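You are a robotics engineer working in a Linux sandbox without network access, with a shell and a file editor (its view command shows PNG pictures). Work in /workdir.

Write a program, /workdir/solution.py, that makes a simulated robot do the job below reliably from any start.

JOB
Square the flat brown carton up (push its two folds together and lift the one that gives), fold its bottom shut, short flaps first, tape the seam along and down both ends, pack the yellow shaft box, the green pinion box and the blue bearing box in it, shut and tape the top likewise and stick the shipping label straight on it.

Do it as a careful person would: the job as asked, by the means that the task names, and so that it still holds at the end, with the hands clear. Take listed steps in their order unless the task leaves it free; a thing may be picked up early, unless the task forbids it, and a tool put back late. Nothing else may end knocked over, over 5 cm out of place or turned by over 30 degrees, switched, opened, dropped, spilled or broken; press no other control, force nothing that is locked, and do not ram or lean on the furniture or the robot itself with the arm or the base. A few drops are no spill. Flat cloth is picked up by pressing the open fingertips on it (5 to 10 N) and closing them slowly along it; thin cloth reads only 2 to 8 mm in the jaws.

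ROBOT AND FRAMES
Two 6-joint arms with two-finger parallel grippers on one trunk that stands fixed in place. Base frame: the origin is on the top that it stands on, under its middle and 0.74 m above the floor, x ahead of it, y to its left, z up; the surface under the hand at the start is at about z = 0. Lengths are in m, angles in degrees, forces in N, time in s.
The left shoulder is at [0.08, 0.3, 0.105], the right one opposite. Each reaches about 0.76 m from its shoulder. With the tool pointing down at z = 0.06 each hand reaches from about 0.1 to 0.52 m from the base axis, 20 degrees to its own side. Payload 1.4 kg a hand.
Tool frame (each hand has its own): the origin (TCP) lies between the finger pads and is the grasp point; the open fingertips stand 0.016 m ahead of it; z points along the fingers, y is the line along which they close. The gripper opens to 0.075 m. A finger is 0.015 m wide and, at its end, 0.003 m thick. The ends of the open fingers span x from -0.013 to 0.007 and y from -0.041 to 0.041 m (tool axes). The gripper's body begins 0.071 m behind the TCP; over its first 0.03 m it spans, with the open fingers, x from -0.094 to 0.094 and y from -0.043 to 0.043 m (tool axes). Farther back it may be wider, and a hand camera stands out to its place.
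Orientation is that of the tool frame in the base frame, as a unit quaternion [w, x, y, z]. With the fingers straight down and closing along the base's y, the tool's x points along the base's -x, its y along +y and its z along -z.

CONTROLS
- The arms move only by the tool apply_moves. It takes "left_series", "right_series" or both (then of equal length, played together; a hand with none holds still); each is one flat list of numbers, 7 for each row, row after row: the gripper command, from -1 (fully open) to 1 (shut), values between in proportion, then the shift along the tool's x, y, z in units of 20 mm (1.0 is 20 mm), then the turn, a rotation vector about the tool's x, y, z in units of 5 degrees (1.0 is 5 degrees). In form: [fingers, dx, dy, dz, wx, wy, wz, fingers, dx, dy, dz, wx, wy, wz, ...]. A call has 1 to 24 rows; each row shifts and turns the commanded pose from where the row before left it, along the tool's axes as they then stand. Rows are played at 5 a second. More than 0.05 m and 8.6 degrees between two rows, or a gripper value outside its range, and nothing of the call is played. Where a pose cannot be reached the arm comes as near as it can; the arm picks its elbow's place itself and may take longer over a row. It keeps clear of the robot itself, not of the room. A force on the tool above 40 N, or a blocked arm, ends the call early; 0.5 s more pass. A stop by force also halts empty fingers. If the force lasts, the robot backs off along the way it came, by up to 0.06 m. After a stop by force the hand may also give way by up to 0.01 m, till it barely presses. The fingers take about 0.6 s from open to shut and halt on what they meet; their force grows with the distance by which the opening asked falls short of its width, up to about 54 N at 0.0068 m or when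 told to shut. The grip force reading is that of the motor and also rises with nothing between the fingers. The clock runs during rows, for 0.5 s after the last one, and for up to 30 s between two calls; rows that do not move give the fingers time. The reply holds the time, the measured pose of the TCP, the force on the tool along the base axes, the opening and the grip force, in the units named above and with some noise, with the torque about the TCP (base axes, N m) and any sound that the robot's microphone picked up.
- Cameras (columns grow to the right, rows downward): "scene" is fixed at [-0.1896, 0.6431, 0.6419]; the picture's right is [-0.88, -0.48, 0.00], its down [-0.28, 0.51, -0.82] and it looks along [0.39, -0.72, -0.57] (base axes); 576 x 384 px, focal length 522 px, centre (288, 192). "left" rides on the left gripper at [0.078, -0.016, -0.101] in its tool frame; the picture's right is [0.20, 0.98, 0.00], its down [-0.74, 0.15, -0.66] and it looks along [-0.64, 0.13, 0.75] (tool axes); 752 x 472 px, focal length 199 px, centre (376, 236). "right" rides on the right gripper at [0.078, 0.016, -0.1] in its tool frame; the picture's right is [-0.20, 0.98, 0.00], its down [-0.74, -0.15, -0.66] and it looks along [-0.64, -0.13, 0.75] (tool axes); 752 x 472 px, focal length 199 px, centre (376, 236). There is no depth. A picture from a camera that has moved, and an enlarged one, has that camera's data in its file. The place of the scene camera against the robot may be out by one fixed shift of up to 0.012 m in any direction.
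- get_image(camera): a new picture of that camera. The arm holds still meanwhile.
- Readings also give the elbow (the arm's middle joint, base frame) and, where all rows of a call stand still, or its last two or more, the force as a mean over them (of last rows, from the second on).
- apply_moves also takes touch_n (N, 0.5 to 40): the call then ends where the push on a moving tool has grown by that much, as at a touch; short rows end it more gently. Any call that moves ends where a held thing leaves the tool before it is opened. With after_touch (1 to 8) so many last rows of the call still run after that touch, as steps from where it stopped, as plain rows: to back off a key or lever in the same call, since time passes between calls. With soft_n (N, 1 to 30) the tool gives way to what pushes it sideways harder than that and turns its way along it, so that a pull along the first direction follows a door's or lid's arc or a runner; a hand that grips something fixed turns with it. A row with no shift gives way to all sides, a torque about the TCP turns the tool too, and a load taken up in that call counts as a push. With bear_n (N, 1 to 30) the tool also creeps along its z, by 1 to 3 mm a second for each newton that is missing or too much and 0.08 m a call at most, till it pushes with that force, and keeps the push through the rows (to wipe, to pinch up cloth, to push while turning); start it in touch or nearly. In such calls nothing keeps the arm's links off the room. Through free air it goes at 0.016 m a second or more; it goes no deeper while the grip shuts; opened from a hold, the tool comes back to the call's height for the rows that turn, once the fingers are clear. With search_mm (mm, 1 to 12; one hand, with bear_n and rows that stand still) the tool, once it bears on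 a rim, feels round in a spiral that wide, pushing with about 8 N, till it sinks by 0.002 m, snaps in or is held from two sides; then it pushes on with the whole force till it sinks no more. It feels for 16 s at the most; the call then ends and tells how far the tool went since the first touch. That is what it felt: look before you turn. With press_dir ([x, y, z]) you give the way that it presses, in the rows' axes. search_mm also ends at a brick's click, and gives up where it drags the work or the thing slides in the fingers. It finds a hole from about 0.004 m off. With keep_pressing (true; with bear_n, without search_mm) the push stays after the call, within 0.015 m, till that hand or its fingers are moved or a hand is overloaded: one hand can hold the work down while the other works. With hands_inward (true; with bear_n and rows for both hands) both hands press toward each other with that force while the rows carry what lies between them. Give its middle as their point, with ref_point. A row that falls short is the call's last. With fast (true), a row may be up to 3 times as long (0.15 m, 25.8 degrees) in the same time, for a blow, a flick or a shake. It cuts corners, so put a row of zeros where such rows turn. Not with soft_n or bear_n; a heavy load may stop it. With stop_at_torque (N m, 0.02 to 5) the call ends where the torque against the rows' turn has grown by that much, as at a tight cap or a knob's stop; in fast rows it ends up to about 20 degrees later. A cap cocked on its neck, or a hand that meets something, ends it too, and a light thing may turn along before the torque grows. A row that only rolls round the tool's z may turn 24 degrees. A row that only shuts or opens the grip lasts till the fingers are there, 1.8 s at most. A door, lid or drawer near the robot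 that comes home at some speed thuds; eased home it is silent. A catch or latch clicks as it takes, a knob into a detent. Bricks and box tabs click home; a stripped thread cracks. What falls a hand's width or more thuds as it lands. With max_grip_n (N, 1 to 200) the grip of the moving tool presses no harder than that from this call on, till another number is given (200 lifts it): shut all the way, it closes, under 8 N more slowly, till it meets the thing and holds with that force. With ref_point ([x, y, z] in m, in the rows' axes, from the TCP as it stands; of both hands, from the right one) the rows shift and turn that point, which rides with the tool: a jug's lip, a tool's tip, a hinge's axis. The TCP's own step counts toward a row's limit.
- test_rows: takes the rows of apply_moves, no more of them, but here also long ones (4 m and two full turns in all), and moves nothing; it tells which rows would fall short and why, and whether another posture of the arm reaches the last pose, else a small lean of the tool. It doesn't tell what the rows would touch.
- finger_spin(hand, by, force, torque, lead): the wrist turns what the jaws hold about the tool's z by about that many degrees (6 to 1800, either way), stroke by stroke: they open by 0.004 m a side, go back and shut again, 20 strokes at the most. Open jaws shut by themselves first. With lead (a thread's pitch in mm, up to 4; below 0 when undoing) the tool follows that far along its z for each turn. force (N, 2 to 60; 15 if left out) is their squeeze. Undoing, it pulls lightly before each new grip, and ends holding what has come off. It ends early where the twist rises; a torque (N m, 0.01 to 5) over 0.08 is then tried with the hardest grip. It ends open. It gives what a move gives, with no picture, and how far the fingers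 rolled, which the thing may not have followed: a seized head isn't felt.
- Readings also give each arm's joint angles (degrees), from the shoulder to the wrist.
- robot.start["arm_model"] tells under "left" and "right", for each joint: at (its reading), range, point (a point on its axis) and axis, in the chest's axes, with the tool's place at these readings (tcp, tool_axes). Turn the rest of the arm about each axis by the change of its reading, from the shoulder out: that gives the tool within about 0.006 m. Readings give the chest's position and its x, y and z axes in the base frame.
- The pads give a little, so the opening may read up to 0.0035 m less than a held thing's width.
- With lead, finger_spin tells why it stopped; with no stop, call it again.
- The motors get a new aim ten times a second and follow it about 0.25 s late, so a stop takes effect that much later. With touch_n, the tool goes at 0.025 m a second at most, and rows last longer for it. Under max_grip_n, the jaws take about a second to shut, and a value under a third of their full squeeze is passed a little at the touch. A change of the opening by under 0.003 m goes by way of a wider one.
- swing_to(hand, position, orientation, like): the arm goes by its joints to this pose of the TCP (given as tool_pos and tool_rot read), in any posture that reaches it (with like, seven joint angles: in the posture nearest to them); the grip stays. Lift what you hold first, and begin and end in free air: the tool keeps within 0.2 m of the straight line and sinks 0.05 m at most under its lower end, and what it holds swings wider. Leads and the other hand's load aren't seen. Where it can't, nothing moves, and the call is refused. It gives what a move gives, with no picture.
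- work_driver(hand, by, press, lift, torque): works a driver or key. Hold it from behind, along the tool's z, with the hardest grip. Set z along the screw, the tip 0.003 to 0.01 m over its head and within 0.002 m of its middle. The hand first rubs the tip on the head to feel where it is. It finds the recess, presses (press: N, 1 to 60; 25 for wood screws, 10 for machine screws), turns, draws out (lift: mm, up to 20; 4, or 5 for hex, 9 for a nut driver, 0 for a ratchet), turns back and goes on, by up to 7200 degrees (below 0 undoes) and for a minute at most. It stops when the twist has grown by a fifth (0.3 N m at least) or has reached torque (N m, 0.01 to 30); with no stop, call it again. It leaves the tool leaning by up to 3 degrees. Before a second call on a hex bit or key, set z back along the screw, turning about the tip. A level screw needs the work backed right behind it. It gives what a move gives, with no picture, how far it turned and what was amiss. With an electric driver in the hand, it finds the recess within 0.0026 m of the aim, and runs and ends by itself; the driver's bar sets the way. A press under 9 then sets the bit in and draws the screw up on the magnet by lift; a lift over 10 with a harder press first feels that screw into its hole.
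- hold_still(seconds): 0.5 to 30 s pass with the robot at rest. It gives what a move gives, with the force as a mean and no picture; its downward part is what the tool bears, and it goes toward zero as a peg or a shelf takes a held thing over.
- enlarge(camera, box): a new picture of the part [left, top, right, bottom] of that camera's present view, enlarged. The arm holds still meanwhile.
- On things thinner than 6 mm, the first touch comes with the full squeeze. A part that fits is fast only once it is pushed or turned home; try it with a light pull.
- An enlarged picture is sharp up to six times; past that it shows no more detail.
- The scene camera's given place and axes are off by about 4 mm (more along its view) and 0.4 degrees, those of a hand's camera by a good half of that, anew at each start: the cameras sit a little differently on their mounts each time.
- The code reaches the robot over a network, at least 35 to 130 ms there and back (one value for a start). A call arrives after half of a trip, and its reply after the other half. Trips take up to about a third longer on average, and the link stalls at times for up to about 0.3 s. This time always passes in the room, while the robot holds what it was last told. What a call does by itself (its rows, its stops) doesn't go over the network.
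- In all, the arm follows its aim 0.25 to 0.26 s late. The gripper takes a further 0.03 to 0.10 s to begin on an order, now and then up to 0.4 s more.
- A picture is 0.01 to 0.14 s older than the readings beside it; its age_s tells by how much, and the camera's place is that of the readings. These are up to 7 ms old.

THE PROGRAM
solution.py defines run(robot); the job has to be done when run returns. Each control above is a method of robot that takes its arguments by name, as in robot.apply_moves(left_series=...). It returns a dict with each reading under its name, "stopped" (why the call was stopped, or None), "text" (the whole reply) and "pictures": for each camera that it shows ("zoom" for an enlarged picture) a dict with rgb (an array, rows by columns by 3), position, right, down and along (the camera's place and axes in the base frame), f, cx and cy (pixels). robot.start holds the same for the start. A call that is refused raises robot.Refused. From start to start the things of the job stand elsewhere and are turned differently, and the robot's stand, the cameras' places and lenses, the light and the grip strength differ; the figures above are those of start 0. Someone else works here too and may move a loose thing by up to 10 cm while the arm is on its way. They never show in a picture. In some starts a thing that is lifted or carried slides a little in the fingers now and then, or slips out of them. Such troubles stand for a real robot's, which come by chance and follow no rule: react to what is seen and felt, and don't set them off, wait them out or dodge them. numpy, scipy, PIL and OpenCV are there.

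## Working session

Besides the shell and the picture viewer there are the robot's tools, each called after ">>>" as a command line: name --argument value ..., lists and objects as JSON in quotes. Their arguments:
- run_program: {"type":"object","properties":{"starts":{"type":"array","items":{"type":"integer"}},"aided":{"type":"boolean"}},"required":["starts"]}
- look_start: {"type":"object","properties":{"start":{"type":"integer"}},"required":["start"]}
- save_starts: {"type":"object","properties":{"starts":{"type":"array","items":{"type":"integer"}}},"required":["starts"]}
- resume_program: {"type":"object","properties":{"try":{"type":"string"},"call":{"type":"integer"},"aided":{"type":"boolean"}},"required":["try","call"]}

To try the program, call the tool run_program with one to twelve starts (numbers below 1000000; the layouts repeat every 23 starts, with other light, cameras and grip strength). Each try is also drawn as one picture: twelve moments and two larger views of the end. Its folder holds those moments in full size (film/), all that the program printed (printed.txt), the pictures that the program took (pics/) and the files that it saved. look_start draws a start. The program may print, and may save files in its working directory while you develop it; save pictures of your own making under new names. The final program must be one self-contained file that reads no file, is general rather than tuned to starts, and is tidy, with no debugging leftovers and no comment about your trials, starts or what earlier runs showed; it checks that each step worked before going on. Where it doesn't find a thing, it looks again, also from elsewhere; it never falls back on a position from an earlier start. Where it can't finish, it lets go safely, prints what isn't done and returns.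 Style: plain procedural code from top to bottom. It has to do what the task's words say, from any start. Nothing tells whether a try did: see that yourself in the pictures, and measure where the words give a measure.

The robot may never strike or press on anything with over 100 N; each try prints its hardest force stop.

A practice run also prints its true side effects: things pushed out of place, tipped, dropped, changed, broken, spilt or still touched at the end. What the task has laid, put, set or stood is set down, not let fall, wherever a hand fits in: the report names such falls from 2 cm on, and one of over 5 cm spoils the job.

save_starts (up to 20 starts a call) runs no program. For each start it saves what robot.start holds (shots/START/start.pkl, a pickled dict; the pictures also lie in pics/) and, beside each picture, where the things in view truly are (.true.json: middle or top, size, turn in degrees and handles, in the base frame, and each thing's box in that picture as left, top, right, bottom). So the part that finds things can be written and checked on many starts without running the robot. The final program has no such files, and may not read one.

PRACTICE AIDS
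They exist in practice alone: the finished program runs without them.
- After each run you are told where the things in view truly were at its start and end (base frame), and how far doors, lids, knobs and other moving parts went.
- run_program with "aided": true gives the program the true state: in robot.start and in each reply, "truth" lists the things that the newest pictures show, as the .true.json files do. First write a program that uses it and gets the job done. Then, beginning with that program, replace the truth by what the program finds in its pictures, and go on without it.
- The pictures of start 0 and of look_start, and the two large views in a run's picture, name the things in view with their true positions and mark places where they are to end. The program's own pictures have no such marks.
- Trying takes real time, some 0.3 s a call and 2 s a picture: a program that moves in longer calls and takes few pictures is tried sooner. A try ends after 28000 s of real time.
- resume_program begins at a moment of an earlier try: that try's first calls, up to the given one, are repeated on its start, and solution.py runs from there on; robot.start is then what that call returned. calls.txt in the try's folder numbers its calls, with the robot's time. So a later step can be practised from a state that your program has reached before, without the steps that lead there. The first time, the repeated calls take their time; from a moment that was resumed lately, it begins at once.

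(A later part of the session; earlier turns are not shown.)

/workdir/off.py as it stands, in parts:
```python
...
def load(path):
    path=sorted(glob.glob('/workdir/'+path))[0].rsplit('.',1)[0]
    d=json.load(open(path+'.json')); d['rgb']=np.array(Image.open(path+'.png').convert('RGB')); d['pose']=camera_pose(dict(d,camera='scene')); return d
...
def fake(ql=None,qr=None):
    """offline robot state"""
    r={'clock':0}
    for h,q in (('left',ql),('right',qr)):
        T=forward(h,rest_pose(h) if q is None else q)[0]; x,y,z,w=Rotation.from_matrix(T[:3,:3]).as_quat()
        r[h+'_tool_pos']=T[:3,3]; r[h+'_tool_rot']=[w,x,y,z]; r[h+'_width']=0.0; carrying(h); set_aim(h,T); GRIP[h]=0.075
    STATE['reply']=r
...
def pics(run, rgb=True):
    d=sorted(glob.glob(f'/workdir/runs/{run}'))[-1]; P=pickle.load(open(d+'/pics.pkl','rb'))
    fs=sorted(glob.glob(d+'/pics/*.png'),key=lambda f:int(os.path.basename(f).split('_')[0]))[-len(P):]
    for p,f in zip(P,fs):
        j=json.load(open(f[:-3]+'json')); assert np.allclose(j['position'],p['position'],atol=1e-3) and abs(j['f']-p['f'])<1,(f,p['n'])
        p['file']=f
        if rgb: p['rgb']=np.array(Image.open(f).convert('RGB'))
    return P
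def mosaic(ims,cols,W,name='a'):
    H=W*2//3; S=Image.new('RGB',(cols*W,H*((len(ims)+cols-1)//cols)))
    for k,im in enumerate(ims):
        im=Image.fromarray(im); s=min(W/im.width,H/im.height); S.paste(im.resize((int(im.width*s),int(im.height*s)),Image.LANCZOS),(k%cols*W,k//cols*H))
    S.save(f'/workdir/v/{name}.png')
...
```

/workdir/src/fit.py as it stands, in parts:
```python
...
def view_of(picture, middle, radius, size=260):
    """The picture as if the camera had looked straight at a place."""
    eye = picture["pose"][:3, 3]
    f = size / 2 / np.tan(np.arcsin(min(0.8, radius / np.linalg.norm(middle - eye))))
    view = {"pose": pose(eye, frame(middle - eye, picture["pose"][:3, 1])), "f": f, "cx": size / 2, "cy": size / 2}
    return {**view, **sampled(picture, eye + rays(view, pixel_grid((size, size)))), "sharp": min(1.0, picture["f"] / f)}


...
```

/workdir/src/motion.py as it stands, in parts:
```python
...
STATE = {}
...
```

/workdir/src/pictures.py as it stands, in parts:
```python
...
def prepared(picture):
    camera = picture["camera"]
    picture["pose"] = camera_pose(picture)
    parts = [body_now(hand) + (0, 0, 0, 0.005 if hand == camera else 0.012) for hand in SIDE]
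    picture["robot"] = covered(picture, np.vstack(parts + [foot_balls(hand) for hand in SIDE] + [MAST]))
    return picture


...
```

>>> run_program --starts '[7,11,19,4]' --aided true

```text
start 7: the program ran to its end; ended at 374 s after 258 calls; force stops 0; side effects: none; picture: runs/059_start7/film.png
truly, at the start (base frame, m): flat brown carton middle [0.235, 0.205, 0.002], turned 90.0 degrees; yellow shaft box middle [0.212, -0.026, 0.017], turned -76.0 degrees; flat brown carton inside top [0.28, 0.205, 0.089], turned 90.0 degrees; green pinion box middle [0.277, -0.183, 0.015], turned 127.0 degrees; blue bearing box middle [0.177, -0.158, 0.01], turned -85.0 degrees; shipping label middle [0.092, 0.6, 0.075], turned 90.0 degrees; flat brown carton back bottom flap middle [0.329, 0.375, 0.012], turned to 0.0 degrees (shut 90.0, open 0.0); flat brown carton front bottom flap middle [0.329, 0.205, 0.002], turned to 0.0 degrees (shut 90.0, open 0.0); flat brown carton left bottom flap middle [0.325, 0.17, 0.009], turned to 0.0 degrees (shut 90.0, open 0.0); flat brown carton back wall middle [0.235, 0.375, 0.012], turned to 178.0 degrees (shut 90.0, open 0.0); flat brown carton left wall middle [0.235, 0.17, 0.009], turned to 2.0 degrees (shut 90.0, open 0.0); flat brown carton back top flap middle [0.141, 0.375, 0.012], turned to 0.0 degrees (shut 90.0, open 0.0); flat brown carton front top flap middle [0.141, 0.205, 0.002], turned to 0.0 degrees (shut 90.0, open 0.0); flat brown carton left top flap middle [0.145, 0.17, 0.009], turned to 0.0 degrees (shut 90.0, open 0.0); red tape gun middle [0.28, 0.686, 0.029], turned -82.0 degrees
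truly, at the end (base frame, m): flat brown carton middle [0.323, 0.044, 0.137], turned 172.0 degrees; flat brown carton inside top [0.311, -0.042, 0.181], turned 172.0 degrees; shipping label middle [0.092, 0.6, 0.075], turned 90.0 degrees; flat brown carton front bottom flap middle [0.322, 0.043, 0.23], turned to 1.2 degrees (shut 90.0, open 0.0); flat brown carton back bottom flap middle [0.179, -0.049, 0.23], turned to 1.3 degrees (shut 90.0, open 0.0); flat brown carton left bottom flap middle [0.371, -0.021, 0.226], turned to -0.7 degrees (shut 90.0, open 0.0); flat brown carton right bottom flap middle [0.13, 0.015, 0.226], turned to -0.9 degrees (shut 90.0, open 0.0); flat brown carton back wall middle [0.178, -0.05, 0.137], turned to 140.1 degrees (shut 90.0, open 0.0); flat brown carton left wall middle [0.37, -0.021, 0.137], turned to 39.9 degrees (shut 90.0, open 0.0); flat brown carton right wall middle [0.13, 0.014, 0.137], turned to 39.9 degrees (shut 90.0, open 0.0)
truly, parts that move: flat brown carton back bottom flap turns from 90 (shut) to 0 (open) degrees: 0 at the start, -0.9 to 1.6 on the way, 1.3 at the end; flat brown carton front bottom flap turns from 90 (shut) to 0 (open) degrees: 0 at the start, -0.2 to 1.4 on the way, 1.2 at the end; flat brown carton left bottom flap turns from 90 (shut) to 0 (open) degrees: 0 at the start, -0.7 to 2 on the way, -0.7 at the end; flat brown carton back wall turns from 90 (shut) to 0 (open) degrees: 178 at the start, 45 to 178 on the way, 140.1 at the end; flat brown carton left wall turns from 90 (shut) to 0 (open) degrees: 2 at the start, 2 to 135 on the way, 39.9 at the end; flat brown carton back top flap turns from 90 (shut) to 0 (open) degrees: 0 at the start, -1.4 to 0.1 on the way, 0.1 at the end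; flat brown carton front top flap turns from 90 (shut) to 0 (open) degrees: 0 at the start, -1.3 to 0.4 on the way, 0.1 at the end; flat brown carton left top flap turns from 90 (shut) to 0 (open) degrees: 0 at the start, 0 to 3.6 on the way, 1 at the end

start 11: the program ran to its end; ended at 498 s after 319 calls; force stops 0; side effects: none; picture: runs/059_start11/film.png
truly, at the start (base frame, m): yellow shaft box middle [0.23, -0.067, 0.017], turned 133.0 degrees; flat brown carton inside top [0.23, 0.155, 0.089], turned 90.0 degrees; green pinion box middle [0.283, -0.255, 0.015], turned -67.0 degrees; blue bearing box middle [0.162, -0.211, 0.01], turned 132.0 degrees; shipping label middle [0.042, 0.55, 0.075], turned 90.0 degrees; flat brown carton back bottom flap middle [0.279, 0.325, 0.012], turned to 0.0 degrees (shut 90.0, open 0.0); flat brown carton front bottom flap middle [0.279, 0.155, 0.002], turned to 0.0 degrees (shut 90.0, open 0.0); flat brown carton back wall middle [0.185, 0.325, 0.012], turned to 178.0 degrees (shut 90.0, open 0.0); flat brown carton left bottom flap middle [0.275, 0.12, 0.009], turned to 0.0 degrees (shut 90.0, open 0.0); flat brown carton left wall middle [0.185, 0.12, 0.009], turned to 2.0 degrees (shut 90.0, open 0.0); flat brown carton back top flap middle [0.091, 0.325, 0.012], turned to 0.0 degrees (shut 90.0, open 0.0); flat brown carton front top flap middle [0.091, 0.155, 0.002], turned to 0.0 degrees (shut 90.0, open 0.0); flat brown carton left top flap middle [0.095, 0.12, 0.009], turned to 0.0 degrees (shut 90.0, open 0.0); red tape gun middle [0.23, 0.636, 0.029], turned -82.0 degrees
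truly, at the end (base frame, m): flat brown carton middle [0.285, -0.083, 0.052], turned -155.0 degrees; yellow shaft box middle [0.256, -0.368, 0.017], turned 0.0 degrees; green pinion box middle [0.317, -0.304, 0.015], turned 90.0 degrees; blue bearing box middle [0.236, -0.304, 0.01], turned 90.0 degrees; shipping label middle [0.042, 0.55, 0.075], turned 90.0 degrees; flat brown carton front top flap middle [0.284, -0.082, 0.146], turned to 1.4 degrees (shut 90.0, open 0.0); flat brown carton right wall middle [0.138, -0.054, 0.052], turned to 89.9 degrees (shut 90.0, open 0.0); flat brown carton right top flap middle [0.138, -0.055, 0.142], turned to 0.0 degrees (shut 90.0, open 0.0); flat brown carton right bottom flap middle [0.177, -0.037, 0.006], turned to 90.0 degrees (shut 90.0, open 0.0); flat brown carton front bottom flap middle [0.267, -0.043, 0.002], turned to 90.2 degrees (shut 90.0, open 0.0); flat brown carton back top flap middle [0.213, 0.075, 0.146], turned to 0.6 degrees (shut 90.0, open 0.0); flat brown carton left top flap middle [0.359, 0.047, 0.142], turned to 1.1 degrees (shut 90.0, open 0.0); flat brown carton back bottom flap middle [0.231, 0.036, 0.002], turned to 90.1 degrees (shut 90.0, open 0.0); flat brown carton left bottom flap middle [0.32, 0.029, 0.006], turned to 90.0 degrees (shut 90.0, open 0.0); flat brown carton back wall middle [0.213, 0.075, 0.052], turned to 90.1 degrees (shut 90.0, open 0.0); flat brown carton left wall middle [0.36, 0.047, 0.052], turned to 89.9 degrees (shut 90.0, open 0.0)
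truly, parts that move: flat brown carton back bottom flap turns from 90 (shut) to 0 (open) degrees: 0 at the start, -1.4 to 90.3 on the way, 90.1 at the end; flat brown carton front bottom flap turns from 90 (shut) to 0 (open) degrees: 0 at the start, -1.4 to 90.3 on the way, 90.2 at the end; flat brown carton back wall turns from 90 (shut) to 0 (open) degrees: 178 at the start, 45 to 178 on the way, 90.1 at the end; flat brown carton left bottom flap turns from 90 (shut) to 0 (open) degrees: 0 at the start, 0 to 153.8 on the way, 90 at the end; flat brown carton left wall turns from 90 (shut) to 0 (open) degrees: 2 at the start, 2 to 135 on the way, 89.9 at the end; flat brown carton back top flap turns from 90 (shut) to 0 (open) degrees: 0 at the start, -1.7 to 1.3 on the way, 0.6 at the end; flat brown carton front top flap turns from 90 (shut) to 0 (open) degrees: 0 at the start, 0 to 2.5 on the way, 1.4 at the end; flat brown carton left top flap turns from 90 (shut) to 0 (open) degrees: 0 at the start, 0 to 2.9 on the way, 1.1 at the end

start 19: the program ran to its end; ended at 547 s after 375 calls; force stops 0; side effects: none; picture: runs/059_start19/film.png
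truly, at the start (base frame, m): yellow shaft box middle [0.195, -0.24, 0.017], turned -66.0 degrees; flat brown carton inside top [0.28, 0.105, 0.089], turned 90.0 degrees; green pinion box middle [0.312, -0.3, 0.015], turned 25.0 degrees; shipping label middle [0.092, 0.5, 0.075], turned 90.0 degrees; flat brown carton back bottom flap middle [0.329, 0.275, 0.012], turned to 0.0 degrees (shut 90.0, open 0.0); flat brown carton back wall middle [0.235, 0.275, 0.012], turned to 178.0 degrees (shut 90.0, open 0.0); flat brown carton front bottom flap middle [0.329, 0.105, 0.002], turned to 0.0 degrees (shut 90.0, open 0.0); flat brown carton left bottom flap middle [0.325, 0.07, 0.009], turned to 0.0 degrees (shut 90.0, open 0.0); flat brown carton back top flap middle [0.141, 0.275, 0.012], turned to 0.0 degrees (shut 90.0, open 0.0); flat brown carton left wall middle [0.235, 0.07, 0.009], turned to 2.0 degrees (shut 90.0, open 0.0); red tape gun middle [0.28, 0.586, 0.029], turned -82.0 degrees; flat brown carton left top flap middle [0.145, 0.07, 0.009], turned to 0.0 degrees (shut 90.0, open 0.0); label feeder middle [0.059, 0.5, 0.038], turned 90.0 degrees
truly, at the end (base frame, m): flat brown carton middle [0.289, -0.079, 0.053], turned -154.0 degrees; yellow shaft box middle [0.218, -0.368, 0.017], turned -180.0 degrees; green pinion box middle [0.312, -0.3, 0.015], turned 25.0 degrees; blue bearing box middle [0.217, -0.302, 0.01], turned -91.0 degrees; shipping label middle [0.092, 0.5, 0.075], turned 90.0 degrees; flat brown carton front top flap middle [0.289, -0.078, 0.146], turned to 1.3 degrees (shut 90.0, open 0.0); flat brown carton right top flap middle [0.139, -0.055, 0.142], turned to 0.0 degrees (shut 90.0, open 0.0); flat brown carton back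 top flap middle [0.207, 0.075, 0.146], turned to -0.6 degrees (shut 90.0, open 0.0); flat brown carton left top flap middle [0.357, 0.051, 0.142], turned to 1.1 degrees (shut 90.0, open 0.0); flat brown carton right wall middle [0.139, -0.055, 0.052], turned to 87.7 degrees (shut 90.0, open 0.0); flat brown carton front bottom flap middle [0.27, -0.04, 0.002], turned to 90.0 degrees (shut 90.0, open 0.0); flat brown carton back wall middle [0.208, 0.074, 0.052], turned to 92.3 degrees (shut 90.0, open 0.0); flat brown carton left wall middle [0.358, 0.051, 0.052], turned to 87.7 degrees (shut 90.0, open 0.0)
truly, parts that move: flat brown carton back bottom flap turns from 90 (shut) to 0 (open) degrees: 0 at the start, -1.5 to 90.3 on the way, 90.1 at the end; flat brown carton back wall turns from 90 (shut) to 0 (open) degrees: 178 at the start, 45 to 178 on the way, 92.3 at the end; flat brown carton front bottom flap turns from 90 (shut) to 0 (open) degrees: 0 at the start, -1.5 to 90.3 on the way, 90 at the end; flat brown carton left bottom flap turns from 90 (shut) to 0 (open) degrees: 0 at the start, 0 to 147.3 on the way, 89.8 at the end; flat brown carton back top flap turns from 90 (shut) to 0 (open) degrees: 0 at the start, -1.3 to 1.5 on the way, -0.6 at the end; flat brown carton left wall turns from 90 (shut) to 0 (open) degrees: 2 at the start, 2 to 135 on the way, 87.7 at the end; flat brown carton left top flap turns from 90 (shut) to 0 (open) degrees: 0 at the start, 0 to 2.7 on the way, 1.1 at the end; flat brown carton right top flap turns from 90 (shut) to 0 (open) degrees: -0 at the start, -0 to -0 on the way, 0 at the end

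start 4: the program ran to its end; ended at 86 s after 82 calls; force stops 0; side effects: none; picture: runs/059_start4/film.png
truly, at the start (base frame, m): flat brown carton middle [0.184, 0.192, 0.002], turned 97.0 degrees; yellow shaft box middle [0.103, -0.1, 0.017], turned -80.0 degrees; flat brown carton inside top [0.229, 0.198, 0.089], turned 97.0 degrees; blue bearing box middle [0.215, -0.051, 0.01], turned 134.0 degrees; shipping label middle [0.001, 0.66, 0.075], turned 103.0 degrees; flat brown carton front bottom flap middle [0.277, 0.204, 0.002], turned to 0.0 degrees (shut 90.0, open 0.0); flat brown carton back bottom flap middle [0.255, 0.372, 0.012], turned to 0.0 degrees (shut 90.0, open 0.0); flat brown carton left bottom flap middle [0.278, 0.169, 0.009], turned to 0.0 degrees (shut 90.0, open 0.0); flat brown carton back wall middle [0.162, 0.36, 0.012], turned to 178.0 degrees (shut 90.0, open 0.0); flat brown carton left wall middle [0.189, 0.157, 0.009], turned to 2.0 degrees (shut 90.0, open 0.0); flat brown carton front top flap middle [0.091, 0.18, 0.002], turned to 0.0 degrees (shut 90.0, open 0.0); flat brown carton back top flap middle [0.069, 0.348, 0.012], turned to 0.0 degrees (shut 90.0, open 0.0); flat brown carton left top flap middle [0.1, 0.145, 0.009], turned to 0.0 degrees (shut 90.0, open 0.0)
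truly, at the end (base frame, m): flat brown carton middle [0.184, 0.192, 0.002], turned 97.0 degrees; yellow shaft box middle [0.103, -0.1, 0.017], turned -80.0 degrees; flat brown carton inside top [0.229, 0.198, 0.089], turned 97.0 degrees; green pinion box middle [0.255, -0.172, 0.015], turned 33.0 degrees; blue bearing box middle [0.215, -0.051, 0.01], turned 134.0 degrees; shipping label middle [0.001, 0.66, 0.075], turned 103.0 degrees; flat brown carton left top flap middle [0.1, 0.145, 0.009], turned to 0.0 degrees (shut 90.0, open 0.0); flat brown carton front top flap middle [0.091, 0.18, 0.002], turned to 0.0 degrees (shut 90.0, open 0.0); flat brown carton left wall middle [0.189, 0.157, 0.009], turned to 2.0 degrees (shut 90.0, open 0.0); flat brown carton left bottom flap middle [0.278, 0.169, 0.009], turned to 0.0 degrees (shut 90.0, open 0.0); flat brown carton front bottom flap middle [0.277, 0.204, 0.002], turned to 0.0 degrees (shut 90.0, open 0.0); leaflet middle [-0.218, 0.162, 0.133], turned 103.0 degrees; flat brown carton back top flap middle [0.069, 0.348, 0.012], turned to 0.0 degrees (shut 90.0, open 0.0); flat brown carton back wall middle [0.162, 0.36, 0.012], turned to 178.0 degrees (shut 90.0, open 0.0); flat brown carton back bottom flap middle [0.255, 0.372, 0.012], turned to 0.0 degrees (shut 90.0, open 0.0)
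truly, parts that move: flat brown carton front bottom flap turns from 90 (shut) to 0 (open) degrees: 0 at the start, 0 to 0 on the way, 0 at the end; flat brown carton back bottom flap turns from 90 (shut) to 0 (open) degrees: 0 at the start, 0 to 0 on the way, 0 at the end; flat brown carton left bottom flap turns from 90 (shut) to 0 (open) degrees: 0 at the start, 0 to 0 on the way, 0 at the end; flat brown carton back wall turns from 90 (shut) to 0 (open) degrees: 178 at the start, 178 to 178 on the way, 178 at the end; flat brown carton left wall turns from 90 (shut) to 0 (open) degrees: 2 at the start, 2 to 2 on the way, 2 at the end; flat brown carton front top flap turns from 90 (shut) to 0 (open) degrees: 0 at the start, 0 to 0 on the way, 0 at the end; flat brown carton back top flap turns from 90 (shut) to 0 (open) degrees: 0 at the start, 0 to 0 on the way, 0 at the end; flat brown carton left top flap turns from 90 (shut) to 0 (open) degrees: 0 at the start, 0 to 0 on the way, 0 at the end
```

```bash
cd /workdir; cut -c1-150 runs/059_start4/log.txt; echo; sed -n '/cleared/,$p' runs/059_start7/log.txt | cut -c1-210 | sed 's/ b\[.*//'
```

```text
   calibration 4555 0.74 [-0.1  0.   0.   1.7 -1.6 -1. ] [ 0.   0.1  0.1  2.8 -0.9  0.3]
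== call 66: calibrated
   saw tape gun 22 [0.099 0.583] 0.80 err [-1  4] 0.5
   saw shipping label 22 [0.    0.664] 0.91 err [-1  4] -0.0
   saw yellow shaft box 22 [ 0.097 -0.101] 0.86 err [-6 -1] -1.0
   saw green pinion box 22 [ 0.253 -0.173] 0.72 err [-2 -1] 0.4
   saw blue bearing box 22 [ 0.214 -0.049] 0.71 err [-1  2] -0.4
== call 73: surveyed
   pick yellow shaft box 28.13
   saw yellow shaft box right [ 0.093 -0.05 ] 0.73 err [-10  50] -0.8
   pick yellow shaft box 28.13
   saw yellow shaft box right [ 0.085 -0.005] 0.55 err [-18  95] -0.5
   pick yellow shaft box 28.14
   TEXT 85 right hand out of reach, approached as far as the arm can: row 3 (row 3: the arm would meet the robot's body; short by 0.02 m and 0.0 degre
   stop: out of reach
   TEXT 85 right hand out of reach, approached as far as the arm can: row 1 (row 1: the arm would meet the robot's body; short by 0.023 m and 0.0 degr
   stop: out of reach
   TEXT 86 right hand out of reach, approached as far as the arm can: row 1 (row 1: the arm would meet the robot's body; short by 0.022 m and 0.0 degr
   stop: out of reach
  File "solution.py", line 1347, in clear_the_middle
    move_box(name, [T for T, r in zip(spots, room) if r > room.max() - 0.002])
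  File "solution.py", line 1297, in move_box
    place, end = pick_box(name, places, tilt)
  File "solution.py", line 1277, in pick_box
    travel(hand, raised(hand, holds[j], 0.06))
  File "solution.py", line 587, in travel
    raise Trouble(f"the {hand} arm met something on its way")
<run_path>.Trouble: the right arm met something on its way

== call 82: end

== call 109: cleared
   pair 506 207 cost -0.12 -0.00 room 0.180
   touch [0.0003 0.0003] True
   touch [-0.0057 -0.0026 -0.0039] True
[143s/242] dragged: l[0.274 0.189 0.013] e[-2 0 6] 0d F[0 2 2] r[0.21 -0.11 0.003] e[-1 3 0] 1d F[2 1 0] | K[0.236 0.122 0.008] yaw84 up-y~2 c2
   pair 514 207 cost -0.12 -0.02 room 0.173
   touch [ 0.0001 -0.0001] True
   touch [0.0005 0.0008] True
[167s/278] dragged: l[0.276 0.188 0.015] e[-4 5 7] 1d F[-2 4 5] r[0.225 -0.096 0.011] e[2 10 11] 3d F[-1 4 2] | K[0.248 0.092 0.007] yaw90 up-y~0 c2
== call 142: drawn
   touch [-0.0006 -0.0007] True
[183s/300] stop: r[0.25 -0.134 0.002] e[0 -8 4] 1d F[-1 0 0] | K[0.248 0.092 0.007] yaw90 up-y~0 c2
   track left [231 231 231 217 201 187 171 169 169 169 169 169] [0.1 0.1 0.1 0.2 0.2 0.2 0.3 0.3 0.2 0.2 0.1 0.1]
   touch [0.0054 0.0055] True
   touch [0.0208 0.0204] True
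[193s/315] in: l[0.244 0.28 0.005] e[-2 0 -3] 0d F[0 0 -1] r[0.251 -0.134 0.003] e[0 -8 4] 1d F[0 -1 0] | K[0.25 0.073 0.007] yaw90 up-y~0 c2
[194s/316] 2: l[0.244 0.277 0.006] e[2 15 -9] 4d F[0 3 0] r[0.251 -0.134 0.003] e[0 -8 4] 1d F[0 -2 3] | K[0.25 0.072 0.007] yaw90 up-y~0 c2
[195s/318] 5: l[0.243 0.276 0.014] e[3 21 -12] 6d F[0 7 -2] r[0.251 -0.134 0.003] e[0 -8 4] 1d F[0 -2 1] | K[0.249 0.072 0.01 ] yaw90 up-y~1 c2
[196s/319] 10: l[0.244 0.274 0.029] e[6 30 -16] 8d F[0 8 -2] r[0.251 -0.134 0.003] e[0 -9 4] 1d F[0 -2 4] | K[0.25 0.071 0.018] yaw90 up-y~3 c2
[198s/321] 20: l[0.247 0.271 0.058] e[6 33 -14] 9d F[1 11 0] r[0.25 -0.135 0.002] e[0 -9 4] 1d F[-1 -3 4] | K[0.251 0.069 0.032] yaw90 up-y~7 c2
[199s/324] 32: l[0.249 0.265 0.088] e[7 42 -13] 12d F[2 10 2] r[0.25 -0.136 0.002] e[0 -10 4] 1d F[1 -3 4] | K[0.252 0.065 0.047] yaw90 up-y~11 c2
[200s/326] 45: l[0.247 0.255 0.119] e[-1 58 -10] 15d F[-2 15 3] r[0.25 -0.138 0.002] e[0 -12 4] 2d F[1 -4 5] | K[0.25 0.06 0.062] yaw90 up-y~16 c2
[202s/329] 60: l[0.247 0.187 0.154] e[-4 30 -1] 7d F[-1 8 8] r[0.25 -0.14 0.002] e[0 -15 4] 2d F[0 -4 2] | K[0.251 0.024 0.078] yaw90 up-y~0 c60
[203s/331] 75: l[0.247 0.125 0.177] e[-1 6 8] 2d F[1 2 5] r[0.25 -0.14 0.002] e[0 -15 4] 2d F[1 -4 2] | K[0.251 -0.007 0.089] yaw89 up-y~1 c84
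[217s/356] 136: l[0.245 0.027 0.142] e[-2 57 23] 9d F[-2 11 13] r[0.25 -0.14 0.003] e[0 -14 4] 2d F[0 -8 3] | K[0.251 -0.037 0.079] yaw90 up-y~5 c135
[219s/360] back: l[0.249 0.106 0.177] e[0 -3 3] 2d F[0 -1 2] r[0.252 -0.138 0.003] e[2 -13 5] 2d F[0 -2 2] | K[0.251 -0.004 0.088] yaw90 up-y~0 c100
== call 174: squared
   pair 546 2723 cost 0.80 0.37 room 0.249
[238s/387] squeeze: l[0.251 0.157 0.144] e[5 7 -5] 3d F[0 11 0] r[0.252 -0.1 0.136] e[7 -12 5] 2d F[-2 -9 0] | K[0.254 0.02 0.088] yaw90 up-y~0 c81
[240s/389] half: l[0.251 0.146 0.144] e[6 7 -6] 3d F[0 12 0] r[0.257 -0.111 0.136] e[12 -11 5] 4d F[0 -6 1] | K[0.257 0.01 0.088] yaw91 up-y~0 c82
[241s/392] carried: l[0.248 0.133 0.144] e[4 6 -6] 3d F[0 11 0] r[0.257 -0.123 0.137] e[12 -12 5] 4d F[0 -8 1] | K[0.256 -0.002 0.088] yaw91 up-y~0 c82
[252s/407] brought: | K[0.254 -0.002 0.088] yaw91 up-y~0 c81
   pair 1051 2792 cost 0.91 1.05 room 0.247
[261s/419] squeeze: l[0.25 0.128 0.12 ] e[-4 6 -5] 1d F[0 12 1] r[0.261 -0.124 0.12 ] e[8 -11 3] 2d F[2 -12 0] | K[0.255 -0.006 0.088] yaw91 up-y~0 c79
[265s/426] half: l[0.235 0.129 0.192] e[0 6 -10] 2d F[-1 7 -1] r[0.248 -0.124 0.195] e[8 -11 -3] 3d F[-1 -6 -1] | K[0.263 -0.006 0.169] yaw92 up-z~45 c77
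[268s/432] carried: l[0.238 0.127 0.135] e[6 4 -4] 3d F[-1 11 -1] r[0.247 -0.125 0.146] e[10 -14 2] 4d F[1 -12 3] | K[0.276 -0.006 0.137] yaw92 up-z~0 c78
[276s/444] brought: | K[0.275 -0.006 0.137] yaw92 up-z~0 c78
== call 198: bottom up
   pair 1592 836 cost 0.57 0.43 room 0.029
[290s/465] bent: l[0.256 0.089 0.118] e[-3 -7 3] 2d F[0 0 0] r[0.277 -0.114 0.119] e[4 -5 7] 1d F[0 0 0] | K[0.257 -0.009 0.137] yaw-177 up-z~0 c24
[292s/469] free: l[0.261 0.064 0.234] e[-1 1 2] 1d F[-2 0 -2] r[0.292 -0.079 0.231] e[4 -3 -1] 1d F[0 1 0] | K[0.287 -0.031 0.144] yaw-157 up-z~10 c38
== call 209: short flaps
   pair 273 1761 cost 0.19 0.30 room 0.144
[306s/491] squeeze: l[0.342 0.018 0.146] e[-2 3 -2] 1d F[0 1 1] r[0.259 -0.136 0.144] e[4 -7 1] 2d F[0 -2 0] | K[0.303 -0.057 0.137] yaw-161 up-z~0 c37
[308s/494] half: l[0.316 0.044 0.151] e[-1 -1 3] 1d F[3 1 0] r[0.233 -0.11 0.146] e[2 -7 2] 1d F[1 0 1] | K[0.287 -0.032 0.137] yaw-174 up-z~0 c40
[310s/497] carried: l[0.289 0.075 0.15 ] e[-1 0 3] 1d F[1 0 0] r[0.211 -0.083 0.147] e[3 -7 4] 1d F[1 -1 1] | K[0.277 -0.009 0.137] yaw176 up-z~0 c42
[318s/511] brought: | K[0.277 -0.009 0.136] yaw176 up-z~0 c42
   pair 20 20 cost 0.31 0.74 room 0.150
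[325s/520] squeeze: l[0.341 0.036 0.148] e[1 6 -1] 1d F[-1 2 0] r[0.212 -0.061 0.151] e[-1 -12 -3] 3d F[2 0 2] | K[0.277 -0.01 0.137] yaw174 up-z~0 c34
[327s/523] half: l[0.316 0.052 0.156] e[-2 2 3] 1d F[3 1 1] r[0.211 -0.068 0.152] e[2 -6 2] 1d F[-1 1 0] | K[0.272 -0.007 0.137] yaw174 up-z~0 c36
[329s/526] carried: l[0.29 0.068 0.162] e[-2 2 2] 1d F[3 0 2] r[0.211 -0.075 0.151] e[2 -6 3] 1d F[0 0 0] | K[0.269 -0.004 0.137] yaw175 up-z~0 c38
[336s/539] brought: | K[0.269 -0.005 0.136] yaw174 up-z~0 c40
   pair 20 20 cost 0.32 0.88 room 0.148
[343s/548] squeeze: l[0.336 0.033 0.148] e[2 5 -1] 1d F[-1 1 0] r[0.199 -0.05 0.152] e[-4 -11 -4] 3d F[1 -1 0] | K[0.267 -0.006 0.137] yaw171 up-z~0 c32
[345s/551] half: l[0.317 0.05 0.155] e[0 1 2] 1d F[2 1 1] r[0.203 -0.063 0.152] e[1 -6 2] 1d F[0 0 -1] | K[0.261 -0.004 0.137] yaw172 up-z~0 c34
[347s/555] carried: l[0.295 0.066 0.161] e[-1 2 2] 1d F[0 0 2] r[0.207 -0.074 0.151] e[0 -7 3] 1d F[-2 0 -1] | K[0.257 -0.003 0.137] yaw174 up-z~0 c37
[355s/568] brought: | K[0.259 -0.006 0.136] yaw173 up-z~0 c40
   pair 20 20 cost 0.32 1.62 room 0.148
[362s/577] squeeze: l[0.328 0.034 0.146] e[3 7 -3] 1d F[1 1 0] r[0.19 -0.05 0.151] e[-2 -12 -6] 3d F[1 0 0] | K[0.258 -0.006 0.137] yaw171 up-z~0 c32
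[364s/581] half: l[0.312 0.052 0.154] e[0 4 1] 1d F[1 -1 1] r[0.198 -0.064 0.153] e[1 -7 3] 1d F[-2 1 -1] | K[0.253 -0.004 0.137] yaw170 up-z~0 c36
[366s/585] carried: l[0.295 0.067 0.159] e[0 3 0] 1d F[1 0 1] r[0.207 -0.075 0.15 ] e[1 -8 2] 1d F[-1 0 -1] | K[0.25 -0.002 0.136] yaw173 up-z~0 c38
   settle right 0.012 1.5
[374s/599] brought: | K[0.25 -0.003 0.136] yaw172 up-z~0 c40
  File "solution.py", line 1815, in run
    try: _run(robot)
  File "solution.py", line 1784, in run
    shut_and_tape(); ends()
  File "solution.py", line 1580, in shut_and_tape
    bring(level_pose(SEAM_HEADING))
  File "solution.py", line 1165, in bring
    raise Trouble("the carton did not go where it should")
<run_path>.Trouble: the carton did not go where it should

== call 258: end
```

```bash
cd /workdir && cat > lg.sh <<'E'
#!/bin/bash
# lg.sh RUN_startN [from] [to] : short log
f=$(ls -d /workdir/runs/$1* | head -1); [ -d /workdir/runs/$1 ] && f=/workdir/runs/$1
sed -n "/${2:-.}/,/${3:-NOTHING}/p" $f/log.txt | sed -E 's/ ([lr])\[[^]]*\] e\[/ \1[/g; s/ F\[[^]]*\]//g; s/s\/[0-9]+\]/]/; s/ [bt]\[(-?[0-4]\??,?){4}\]//g; s/0\.([0-9])/.\1/g; s/^ +/ /' | grep -v "^ option\|^ track" | cut -c1-${W:-130}
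E
chmod +x lg.sh; ./lg.sh 059_start11 | grep -v "\] [0-9]*:\|squeeze\|half\|carried\|^ pair\|^ touch\|low:\|^ set"; echo ======; ./lg.sh 059_start19 cleared| grep -v "\] [0-9]*:\|squeeze\|half\|carried\|^ pair\|^ touch\|low:\|^ set"
```

```text
 calibration 5881 .76 [ .1  0.   0.  -.4 -.8  1.8] [-.2  .1  .1  1.7  1.   .5]
== call 66: calibrated
 saw tape gun 22 [.197 .491] .77 err [-4  2] .5
 saw shipping label 22 [.038 .55 ] .91 err [-4  0] -.1
 saw yellow shaft box 22 [ .227 -.066] .82 err [-3  1] -.3
 saw green pinion box 22 [ .279 -.256] .70 err [-4 -1] -.9
 saw blue bearing box 22 [ .161 -.212] .57 err [-1 -1] -.2
== call 73: surveyed
 pick yellow shaft box .11
 saw yellow shaft box right [ .229 -.06 ] .93 err [-1  7] -.3
 pick green pinion box .11
 saw green pinion box right [ .315 -.244] .47 err [32 11] 178.2
 pick green pinion box .11
 saw green pinion box right [ .28  -.258] .79 err [-3 -3] .8
 pick green pinion box .11
 saw green pinion box right [ .315 -.242] .47 err [32 13] -178.7
 pick green pinion box .11
 saw green pinion box right [ .281 -.259] .78 err [-2 -4] .1
 pick blue bearing box .43
 saw blue bearing box right [ .16  -.205] .77 err [-2  6] .2
 TEXT 122 right hand out of reach, approached as far as the arm can: row 4 (row 4: the arm would meet the robot's body; short by .
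 stop: out of reach
 saw blue bearing box scene [ .162 -.204] .77 err [0 7] 1.0
 pick blue bearing box .3
 saw blue bearing box right [ .16  -.205] .76 err [-2  6] -.3
 TEXT 135 right hand out of reach, approached as far as the arm can: row 4 (row 4: the arm would meet the robot's body; short by .
 stop: out of reach
== call 125: cleared
[161] dragged: l[-2 2 7] 0d r[1 12 9] 3d | K[.252 .085 .007] yaw88 up-y~0 c2
== call 142: drawn
[176] stop: r[-1 -2 4] 0d | K[.252 .085 .007] yaw88 up-y~0 c2
[187] in: l[0 1 -2] 1d r[-1 -2 4] 0d | K[.252 .07 .007] yaw88 up-y~0 c2
[213] back: l[3 -5 4] 2d r[-1 -5 4] 1d | K[.252 -.004 .087] yaw88 up-y~0 c101
== call 174: squared
[247] brought: | K[.254 -.002 .087] yaw89 up-y~0 c78
[272] brought: | K[.275 -.007 .137] yaw92 up-z~0 c74
== call 198: bottom up
[285] bent: l[9 -30 26] 9d r[8 17 14] 5d | K[.283 -.012 .136] yaw93 up-z~0 c88 b[142,-1,154,-1]
[287] free: l[3 -1 -2] 0d r[2 -1 1] 1d | K[.282 -.012 .137] yaw93 up-z~0 c88 b[84,-1,91,-1]
== call 209: short flaps
[316] brought: | K[.253 .003 .137] yaw25 up-z~0 c88 b[84,-1,91,-1]
== call 221: yawed
[329] bent: l[11 -17 29] 7d r[11 10 31] 7d | K[.254 .004 .136] yaw25 up-z~0 c90 b[90,89,91,90]
[331] free: l[1 -4 -2] 0d r[0 0 3] 1d | K[.255 .002 .137] yaw25 up-z~0 c90 b[87,50,91,52]
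== call 232: long flaps
 saw tape gun left [.2   .495] .93 err [-1  6] .7
== call 242: gun ready
[366] hold: r[34 46 84] 20d | K[.256 .001 .136] yaw25 up-z~0 c90 b[90,90,91,90]
#245 d[4 -1 -5] a77 err[-4 0 -7] K[1 -2] 0 
#246 d[4 -3 -4] a77 err[-5 0 -6] K[1 -2] 0 
#247 d[10 -4 -2] a77 err[-7 0 -5] K[4 -2] 1 rip
#248 d[18 -1 -4] a79 err[-8 -0 -6] K[9 -3] 1 rip
#249 d[12 -2 -2] a78 err[-7 1 -5] K[6 -2] 1 
#250 d[21 -5 -1] a78 err[-6 0 -5] K[2 -2] 1 
#251 d[2 -6 4] a76 err[-4 0 -5] K[2 -2] 1 
#252 d[3 -4 2] a77 err[-5 0 -3] K[2 -2] 1 rip
 TEXT 378 left hand out of reach, approached as far as the arm can: row 2 (row 2: the arm would meet the other arm; short by .005 
 stop: out of reach
#253 d[-26 -4 2] a77 err[-5 -0 -3] K[2 -2] 1 
 stop: stopped in row 10 (left hand): the arm was blocked; the commanded pose is now the measured one
#254 d[-1 -1 2] a78 err[-3 -1 -4] K[2 -1] 1 rip, rip
[387] hold: r[14 27 57] 15d | K[.257 .001 .136] yaw26 up-z~0 c90 b[90,90,91,90]
#258 d[5 3 0] a70 err[-5 -0 -1] K[2 -1] 1 rip, rip
#259 d[-1 6 -0] a55 err[-5 0 -1] K[2 -1] 1 rip, rip
#260 d[-5 10 -1] a40 err[-5 0 0] K[2 -1] 1 rip, rip
#261 d[-4 8 -0] a35 err[-3 1 -0] K[2 -1] 1 
#262 d[ 5 7 -10] a33 err[-4 -1 -1] K[2 -1] 1 
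#263 d[5 6 -6] a30 err[-3 -0 -1] K[2 -1] 1 
#264 d[-8 13 -3] a24 err[0 2 -1] K[-6 -1] 3 rip
#265 d[-8 14 0] a25 err[1 2 -1] K[-6 -1] 3 rip
#266 d[-9 14 -5] a43 err[0 2 -2] K[-6 -1] 3 
#267 d[-7 14 -5] a50 err[1 2 -3] K[-6 -1] 3 snap
#268 d[4 9 -5] a54 err[-2 0 -2] K[-6 -1] 3 
#269 d[6 8 -6] a59 err[-1 1 -2] K[-6 -1] 3 
== call 283: taped
[464] brought: | K[.3 .002 .124] yaw-90 up-x~0 c90 b[90?,90,90,90]
== call 301: on end
 TEXT 480 left hand out of reach, approached as far as the arm can: row 5 (row 5: the arm would meet the robot's body; short by .0
 stop: out of reach
[491] brought: | K[.249 -.004 .052] yaw-155 up+z~0 c90 b[90?,90?,90?,90?]
== call 313: upright
 pick yellow shaft box .58
 saw yellow shaft box right [ .174 -.356] .86 err [-82  12] -179.8
 pick yellow shaft box 28.44
 TEXT 496 right hand out of reach, approached as far as the arm can: row 2 (row 2: the arm would meet the robot's body; short by .
 stop: out of reach
 TEXT 497 right hand out of reach, approached as far as the arm can: row 1 (row 1: the arm would meet the robot's body; short by .
 stop: out of reach
 TEXT 498 right hand out of reach, approached as far as the arm can: row 1 (row 1: the arm would meet the robot's body; short by .
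 stop: out of reach
 File "solution.py", line 1328, in pack
 move_box(name, place @ pose(R=rot(Z, np.arange(0, 360, 180 if BOXES[name][0] > .07 else 90))), tilt, .21, slide * floor[:3, 0])
 File "solution.py", line 1297, in move_box
 place, end = pick_box(name, places, tilt)
 File "solution.py", line 1277, in pick_box
 travel(hand, raised(hand, holds[j], .06))
 File "solution.py", line 587, in travel
 raise Trouble(f"the {hand} arm met something on its way")
<run_path>.Trouble: the right arm met something on its way

== call 319: end
======
== call 145: cleared
[170] dragged: l[0 11 6] 2d r[6 21 10] 5d | K[.25 .096 .007] yaw90 up-y~0 c2
== call 161: drawn
[185] stop: r[-1 -2 3] 1d | K[.25 .095 .007] yaw90 up-y~0 c2
[197] in: l[2 0 0] 1d r[-1 -2 4] 1d | K[.25 .082 .007] yaw89 up-y~0 c2
[223] back: l[5 -1 4] 1d r[-1 -5 4] 1d | K[.249 .009 .088] yaw89 up-y~0 c98
== call 194: squared
[256] brought: | K[.254 .005 .089] yaw91 up-y~0 c91
clipped right [ .264 -.16   .126] [ -7.  17. 128.  88.  60. -75.] .4
 TEXT 266 right hand out of reach, approached as far as the arm can: row 22 (row 22: joint 4 at its end (1 is at the shoulder); sh
 stop: out of reach
[285] brought: | K[.279 .002 .137] yaw88 up-z~0 c94
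== call 219: bottom up
[298] bent: l[8 -19 12] 5d r[10 28 20] 7d | K[.282 .004 .136] yaw88 up-z~0 c91 b[153,-2,147,-2]
[301] free: l[1 -2 1] 0d r[3 3 -5] 1d | K[.282 .004 .137] yaw88 up-z~0 c91 b[91,-1,87,-2]
== call 230: short flaps
[329] brought: | K[.251 .012 .137] yaw28 up-z~0 c88 b[91,-1,87,-1]
== call 242: yawed
[343] bent: l[10 -12 28] 6d r[11 13 28] 7d | K[.251 .017 .136] yaw28 up-z~0 c89 b[91,90,90,89]
[345] free: l[4 -3 1] 0d r[2 1 -2] 1d | K[.253 .013 .137] yaw28 up-z~0 c89 b[91,52,88,51]
== call 253: long flaps
 saw tape gun left [.248 .446] .85 err [-3  7] .3
== call 263: gun ready
[382] hold: r[40 58 85] 22d | K[.252 .009 .136] yaw28 up-z~0 c88 b[91,89,90,90]
#266 d[6 2 -1] a77 err[-1 -1 -5] K[-3 -3] -0 
#267 d[-2 -2 -0] a76 err[-2 -0 -4] K[-3 -3] -0 
#268 d[3 1 -2] a77 err[-4 0 -3] K[-3 -3] -0 rip
#269 d[3 4 -4] a77 err[-5 1 -4] K[-3 -3] -0 rip
#270 d[3 -1 0] a77 err[-3 1 -4] K[-3 -3] -0 
#271 d[29 -1 1] a80 err[-2 -0 -4] K[-3 -3] -0 
#272 d[4 -3 4] a77 err[-1 -0 -4] K[-3 -3] -0 
#273 d[3 1 0] a77 err[-0 -0 -1] K[-3 -3] -0 rip
#274 d[-2 -0 -1] a78 err[-1 1 -0] K[-3 -3] -0 rip
[401] hold: r[12 31 57] 15d | K[.251 .009 .136] yaw28 up-z~0 c88 b[91,90,90,90]
#278 d[-1 2 -1] a68 err[-2 0 -0] K[-3 -2] -0 rip, rip
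#279 d[-0 2 -1] a54 err[-3 -1 0] K[-3 -2] -0 rip, rip
#280 d[1 1 -1] a40 err[-3 -1 0] K[-3 -2] -0 rip
#281 d[ 9 -0 -10] a36 err[-2 -1 -1] K[-3 -2] -0 
#282 d[4 -2 -2] a33 err[-2 -1 -1] K[-3 -2] -0 
#283 d[3 -2 1] a29 err[-3 -1 -1] K[-3 -2] -0 
#284 d[-13 6 5] a23 err[1 1 -1] K[-9 -1] 1 rip
#285 d[-13 8 9] a24 err[1 0 -0] K[-10 -1] 1 rip
#286 d[-14 4 3] a42 err[1 0 -2] K[-10 -1] 1 
#287 d[-13 3 4] a50 err[1 0 -2] K[-10 -1] 1 snap
#288 d[2 0 3] a53 err[-2 -2 -2] K[-10 -1] 1 
#289 d[3 -1 1] a58 err[-0 2 -2] K[-10 -1] 1 
== call 302: taped
[476] brought: | K[.301 .005 .123] yaw-90 up-x~2 c88 b[90?,90,90,90]
== call 320: on end
[503] brought: | K[.248 -.002 .052] yaw-154 up+z~0 c88 b[90?,90?,90?,90?]
== call 332: upright
 pick yellow shaft box .45
 saw yellow shaft box right [ .215 -.368] .75 err [-3  0] .8
 pick yellow shaft box 28.37
 saw yellow shaft box right [ .217 -.368] .82 err [-1  0] .2
 TEXT 511 right hand out of reach, approached as far as the arm can: row 2 (row 2: the arm would meet the robot's body; short by .
 stop: out of reach
 saw yellow shaft box right [ .21  -.368] .39 err [-8  0] 163.5
 saw yellow shaft box scene [ .215 -.37 ] .97 err [-3 -2] .5
 pick yellow shaft box 28.37
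 saw yellow shaft box right [ .217 -.367] .88 err [-1  1] .4
 TEXT 520 right hand out of reach, approached as far as the arm can: row 2 (row 2: the arm would meet the robot's body; short by .
 stop: out of reach
 saw yellow shaft box right [ .214 -.357] .42 err [-4 11] -1.2
 saw yellow shaft box scene [ .216 -.37 ] .98 err [-2 -2] .5
 pick yellow shaft box 28.37
 saw yellow shaft box right [ .217 -.367] .87 err [-1  1] .6
 TEXT 531 right hand out of reach, approached as far as the arm can: row 2 (row 2: the arm would meet the robot's body; short by .
 stop: out of reach
 saw yellow shaft box right [ .214 -.356] .43 err [-4 12] -11.4
 saw yellow shaft box scene [ .216 -.37 ] .97 err [-2 -2] .4
 pick yellow shaft box 28.37
 saw yellow shaft box right [ .217 -.367] .82 err [-1  1] .4
 TEXT 541 right hand out of reach, approached as far as the arm can: row 2 (row 2: the arm would meet the robot's body; short by .
 stop: out of reach
 saw yellow shaft box right [ .214 -.357] .41 err [-4 11] -1.8
 saw yellow shaft box scene [ .216 -.37 ] .97 err [-2 -2] .4
 File "solution.py", line 1815, in run
 try: _run(robot)
 File "solution.py", line 1788, in run
 pack(); mark('packed')
 File "solution.py", line 1328, in pack
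 move_box(name, place @ pose(R=rot(Z, np.arange(0, 360, 180 if BOXES[name][0] > .07 else 90))), tilt, .21, slide * floor[:3, 0])
 File "solution.py", line 1313, in move_box
 raise Trouble(f"the {name} could not be moved")
<run_path>.Trouble: the yellow shaft box could not be moved

== call 375: end
```

```bash
cd /workdir && cat >> off.py <<'E'
def shots(run):
    """pictures of a run with the errors that it found itself"""
    fake(); S=pickle.load(open(f'/workdir/runs/{run}/snaps.pkl','rb')); v=pickle.loads(S[max(S)])
    for k in ('HOME','EYE','JOINT_ERROR','BASE_ERROR','CAMERA_ERROR','TINT','STATE'): globals()[k].update(v[k])
    P=pics(run)
    for p in P:
        p['snap']=pickle.loads(S[max(k for k in S if k<=p['n'])]); STATE['reply']=p['reply']
        for k in ('GRIP','LOAD'): globals()[k].update(p['snap'][k])
        prepared(p)
    return P
def masked(p):
    im=p['rgb'].copy(); e=p['robot']^(cv2.erode(np.uint8(p['robot']),np.ones((3,3)))>0); im[e]=(255,0,255); return im
E
cat > /tmp/m.py <<'E'
exec(open('/workdir/off.py').read())
ims=[]
P=shots('059_start4'); ims+=[masked(p) for p in P if p['tag']=='surveyed'][:2]
P=shots('059_start11'); ims+=[masked(p) for p in P if p['tag']=='surveyed'][:3]
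ims+=[masked(p) for p in P if p['tag']=='upright'][:1]
ims+=[masked(p) for p in P if p['tag']=='bottom up'][:3]
mosaic(ims,3,500)
E
python3 /tmp/m.py
```

```text
(no output)
```

View /workdir/v/a.png

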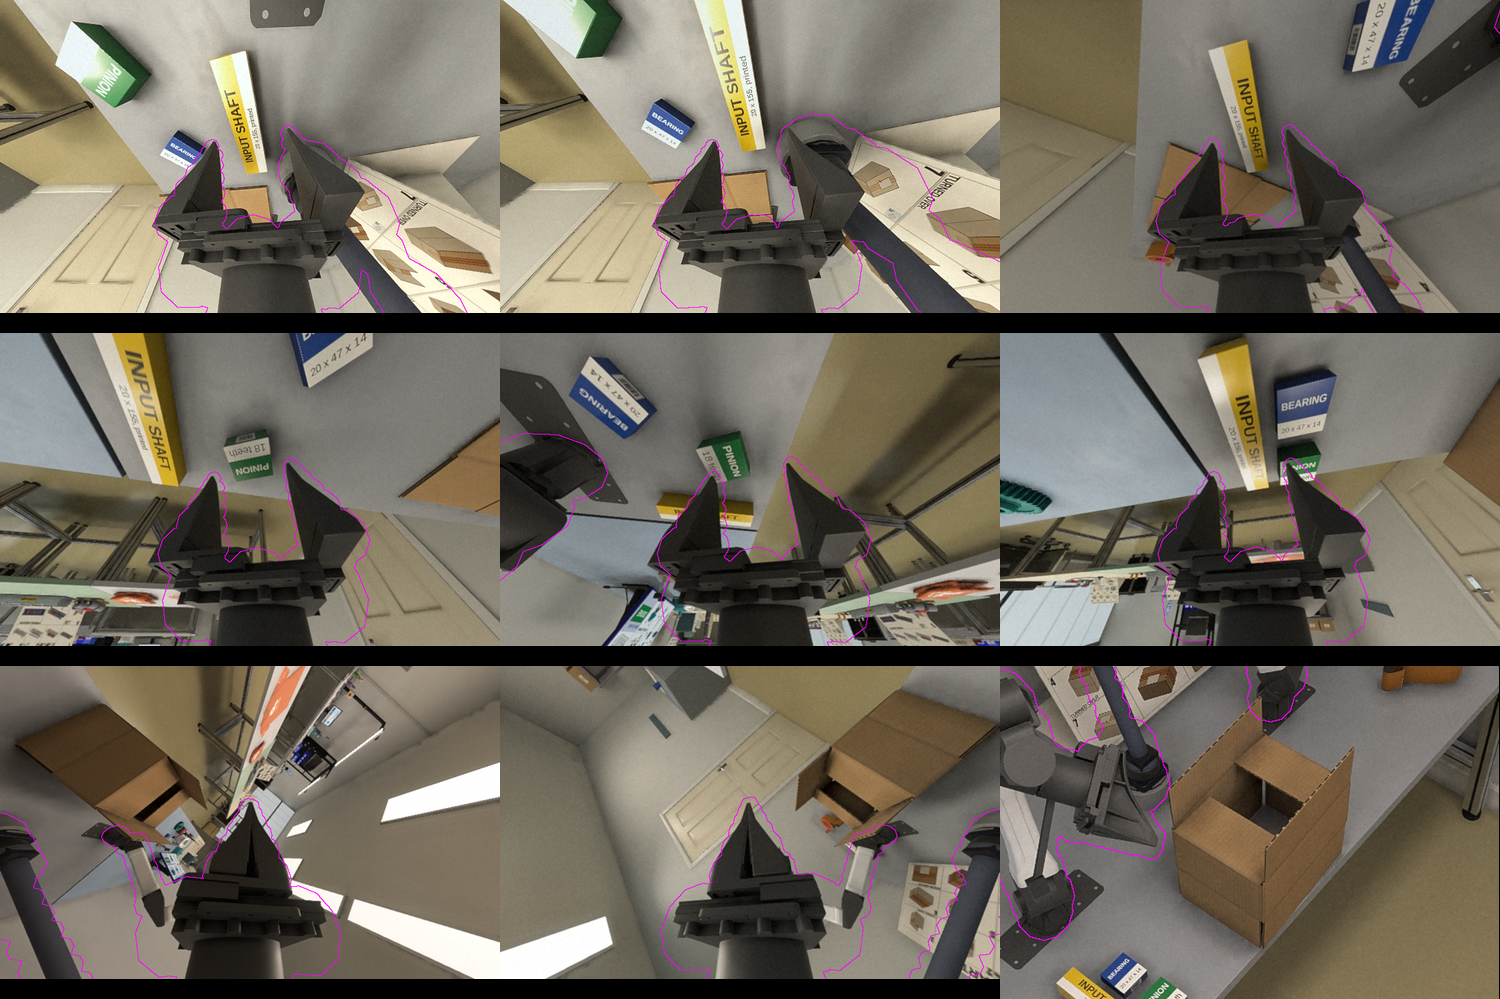

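```bash
cd /workdir && cat > /tmp/m.py <<'E'
exec(open('/workdir/off.py').read())
ims=[]
for s in (11,19):
    P=shots(f'059_start{s}'); Q=[p for p in P if p['tag']=='taped'][:2]+[p for p in P if p['tag']=='long flaps'][-3::2]
    for p in Q:
        v=view_of(dict(p),np.array([0.25,0,0.14]),0.2,400); up=v['pose'][2,:2]; a=np.degrees(np.arctan2(up[0],-up[1]))
        ims.append(np.array(Image.fromarray(v['rgb']).rotate(a,Image.BICUBIC))[66:334])
mosaic(ims,4,400)
E
python3 /tmp/m.py
```

```text
(no output)
```

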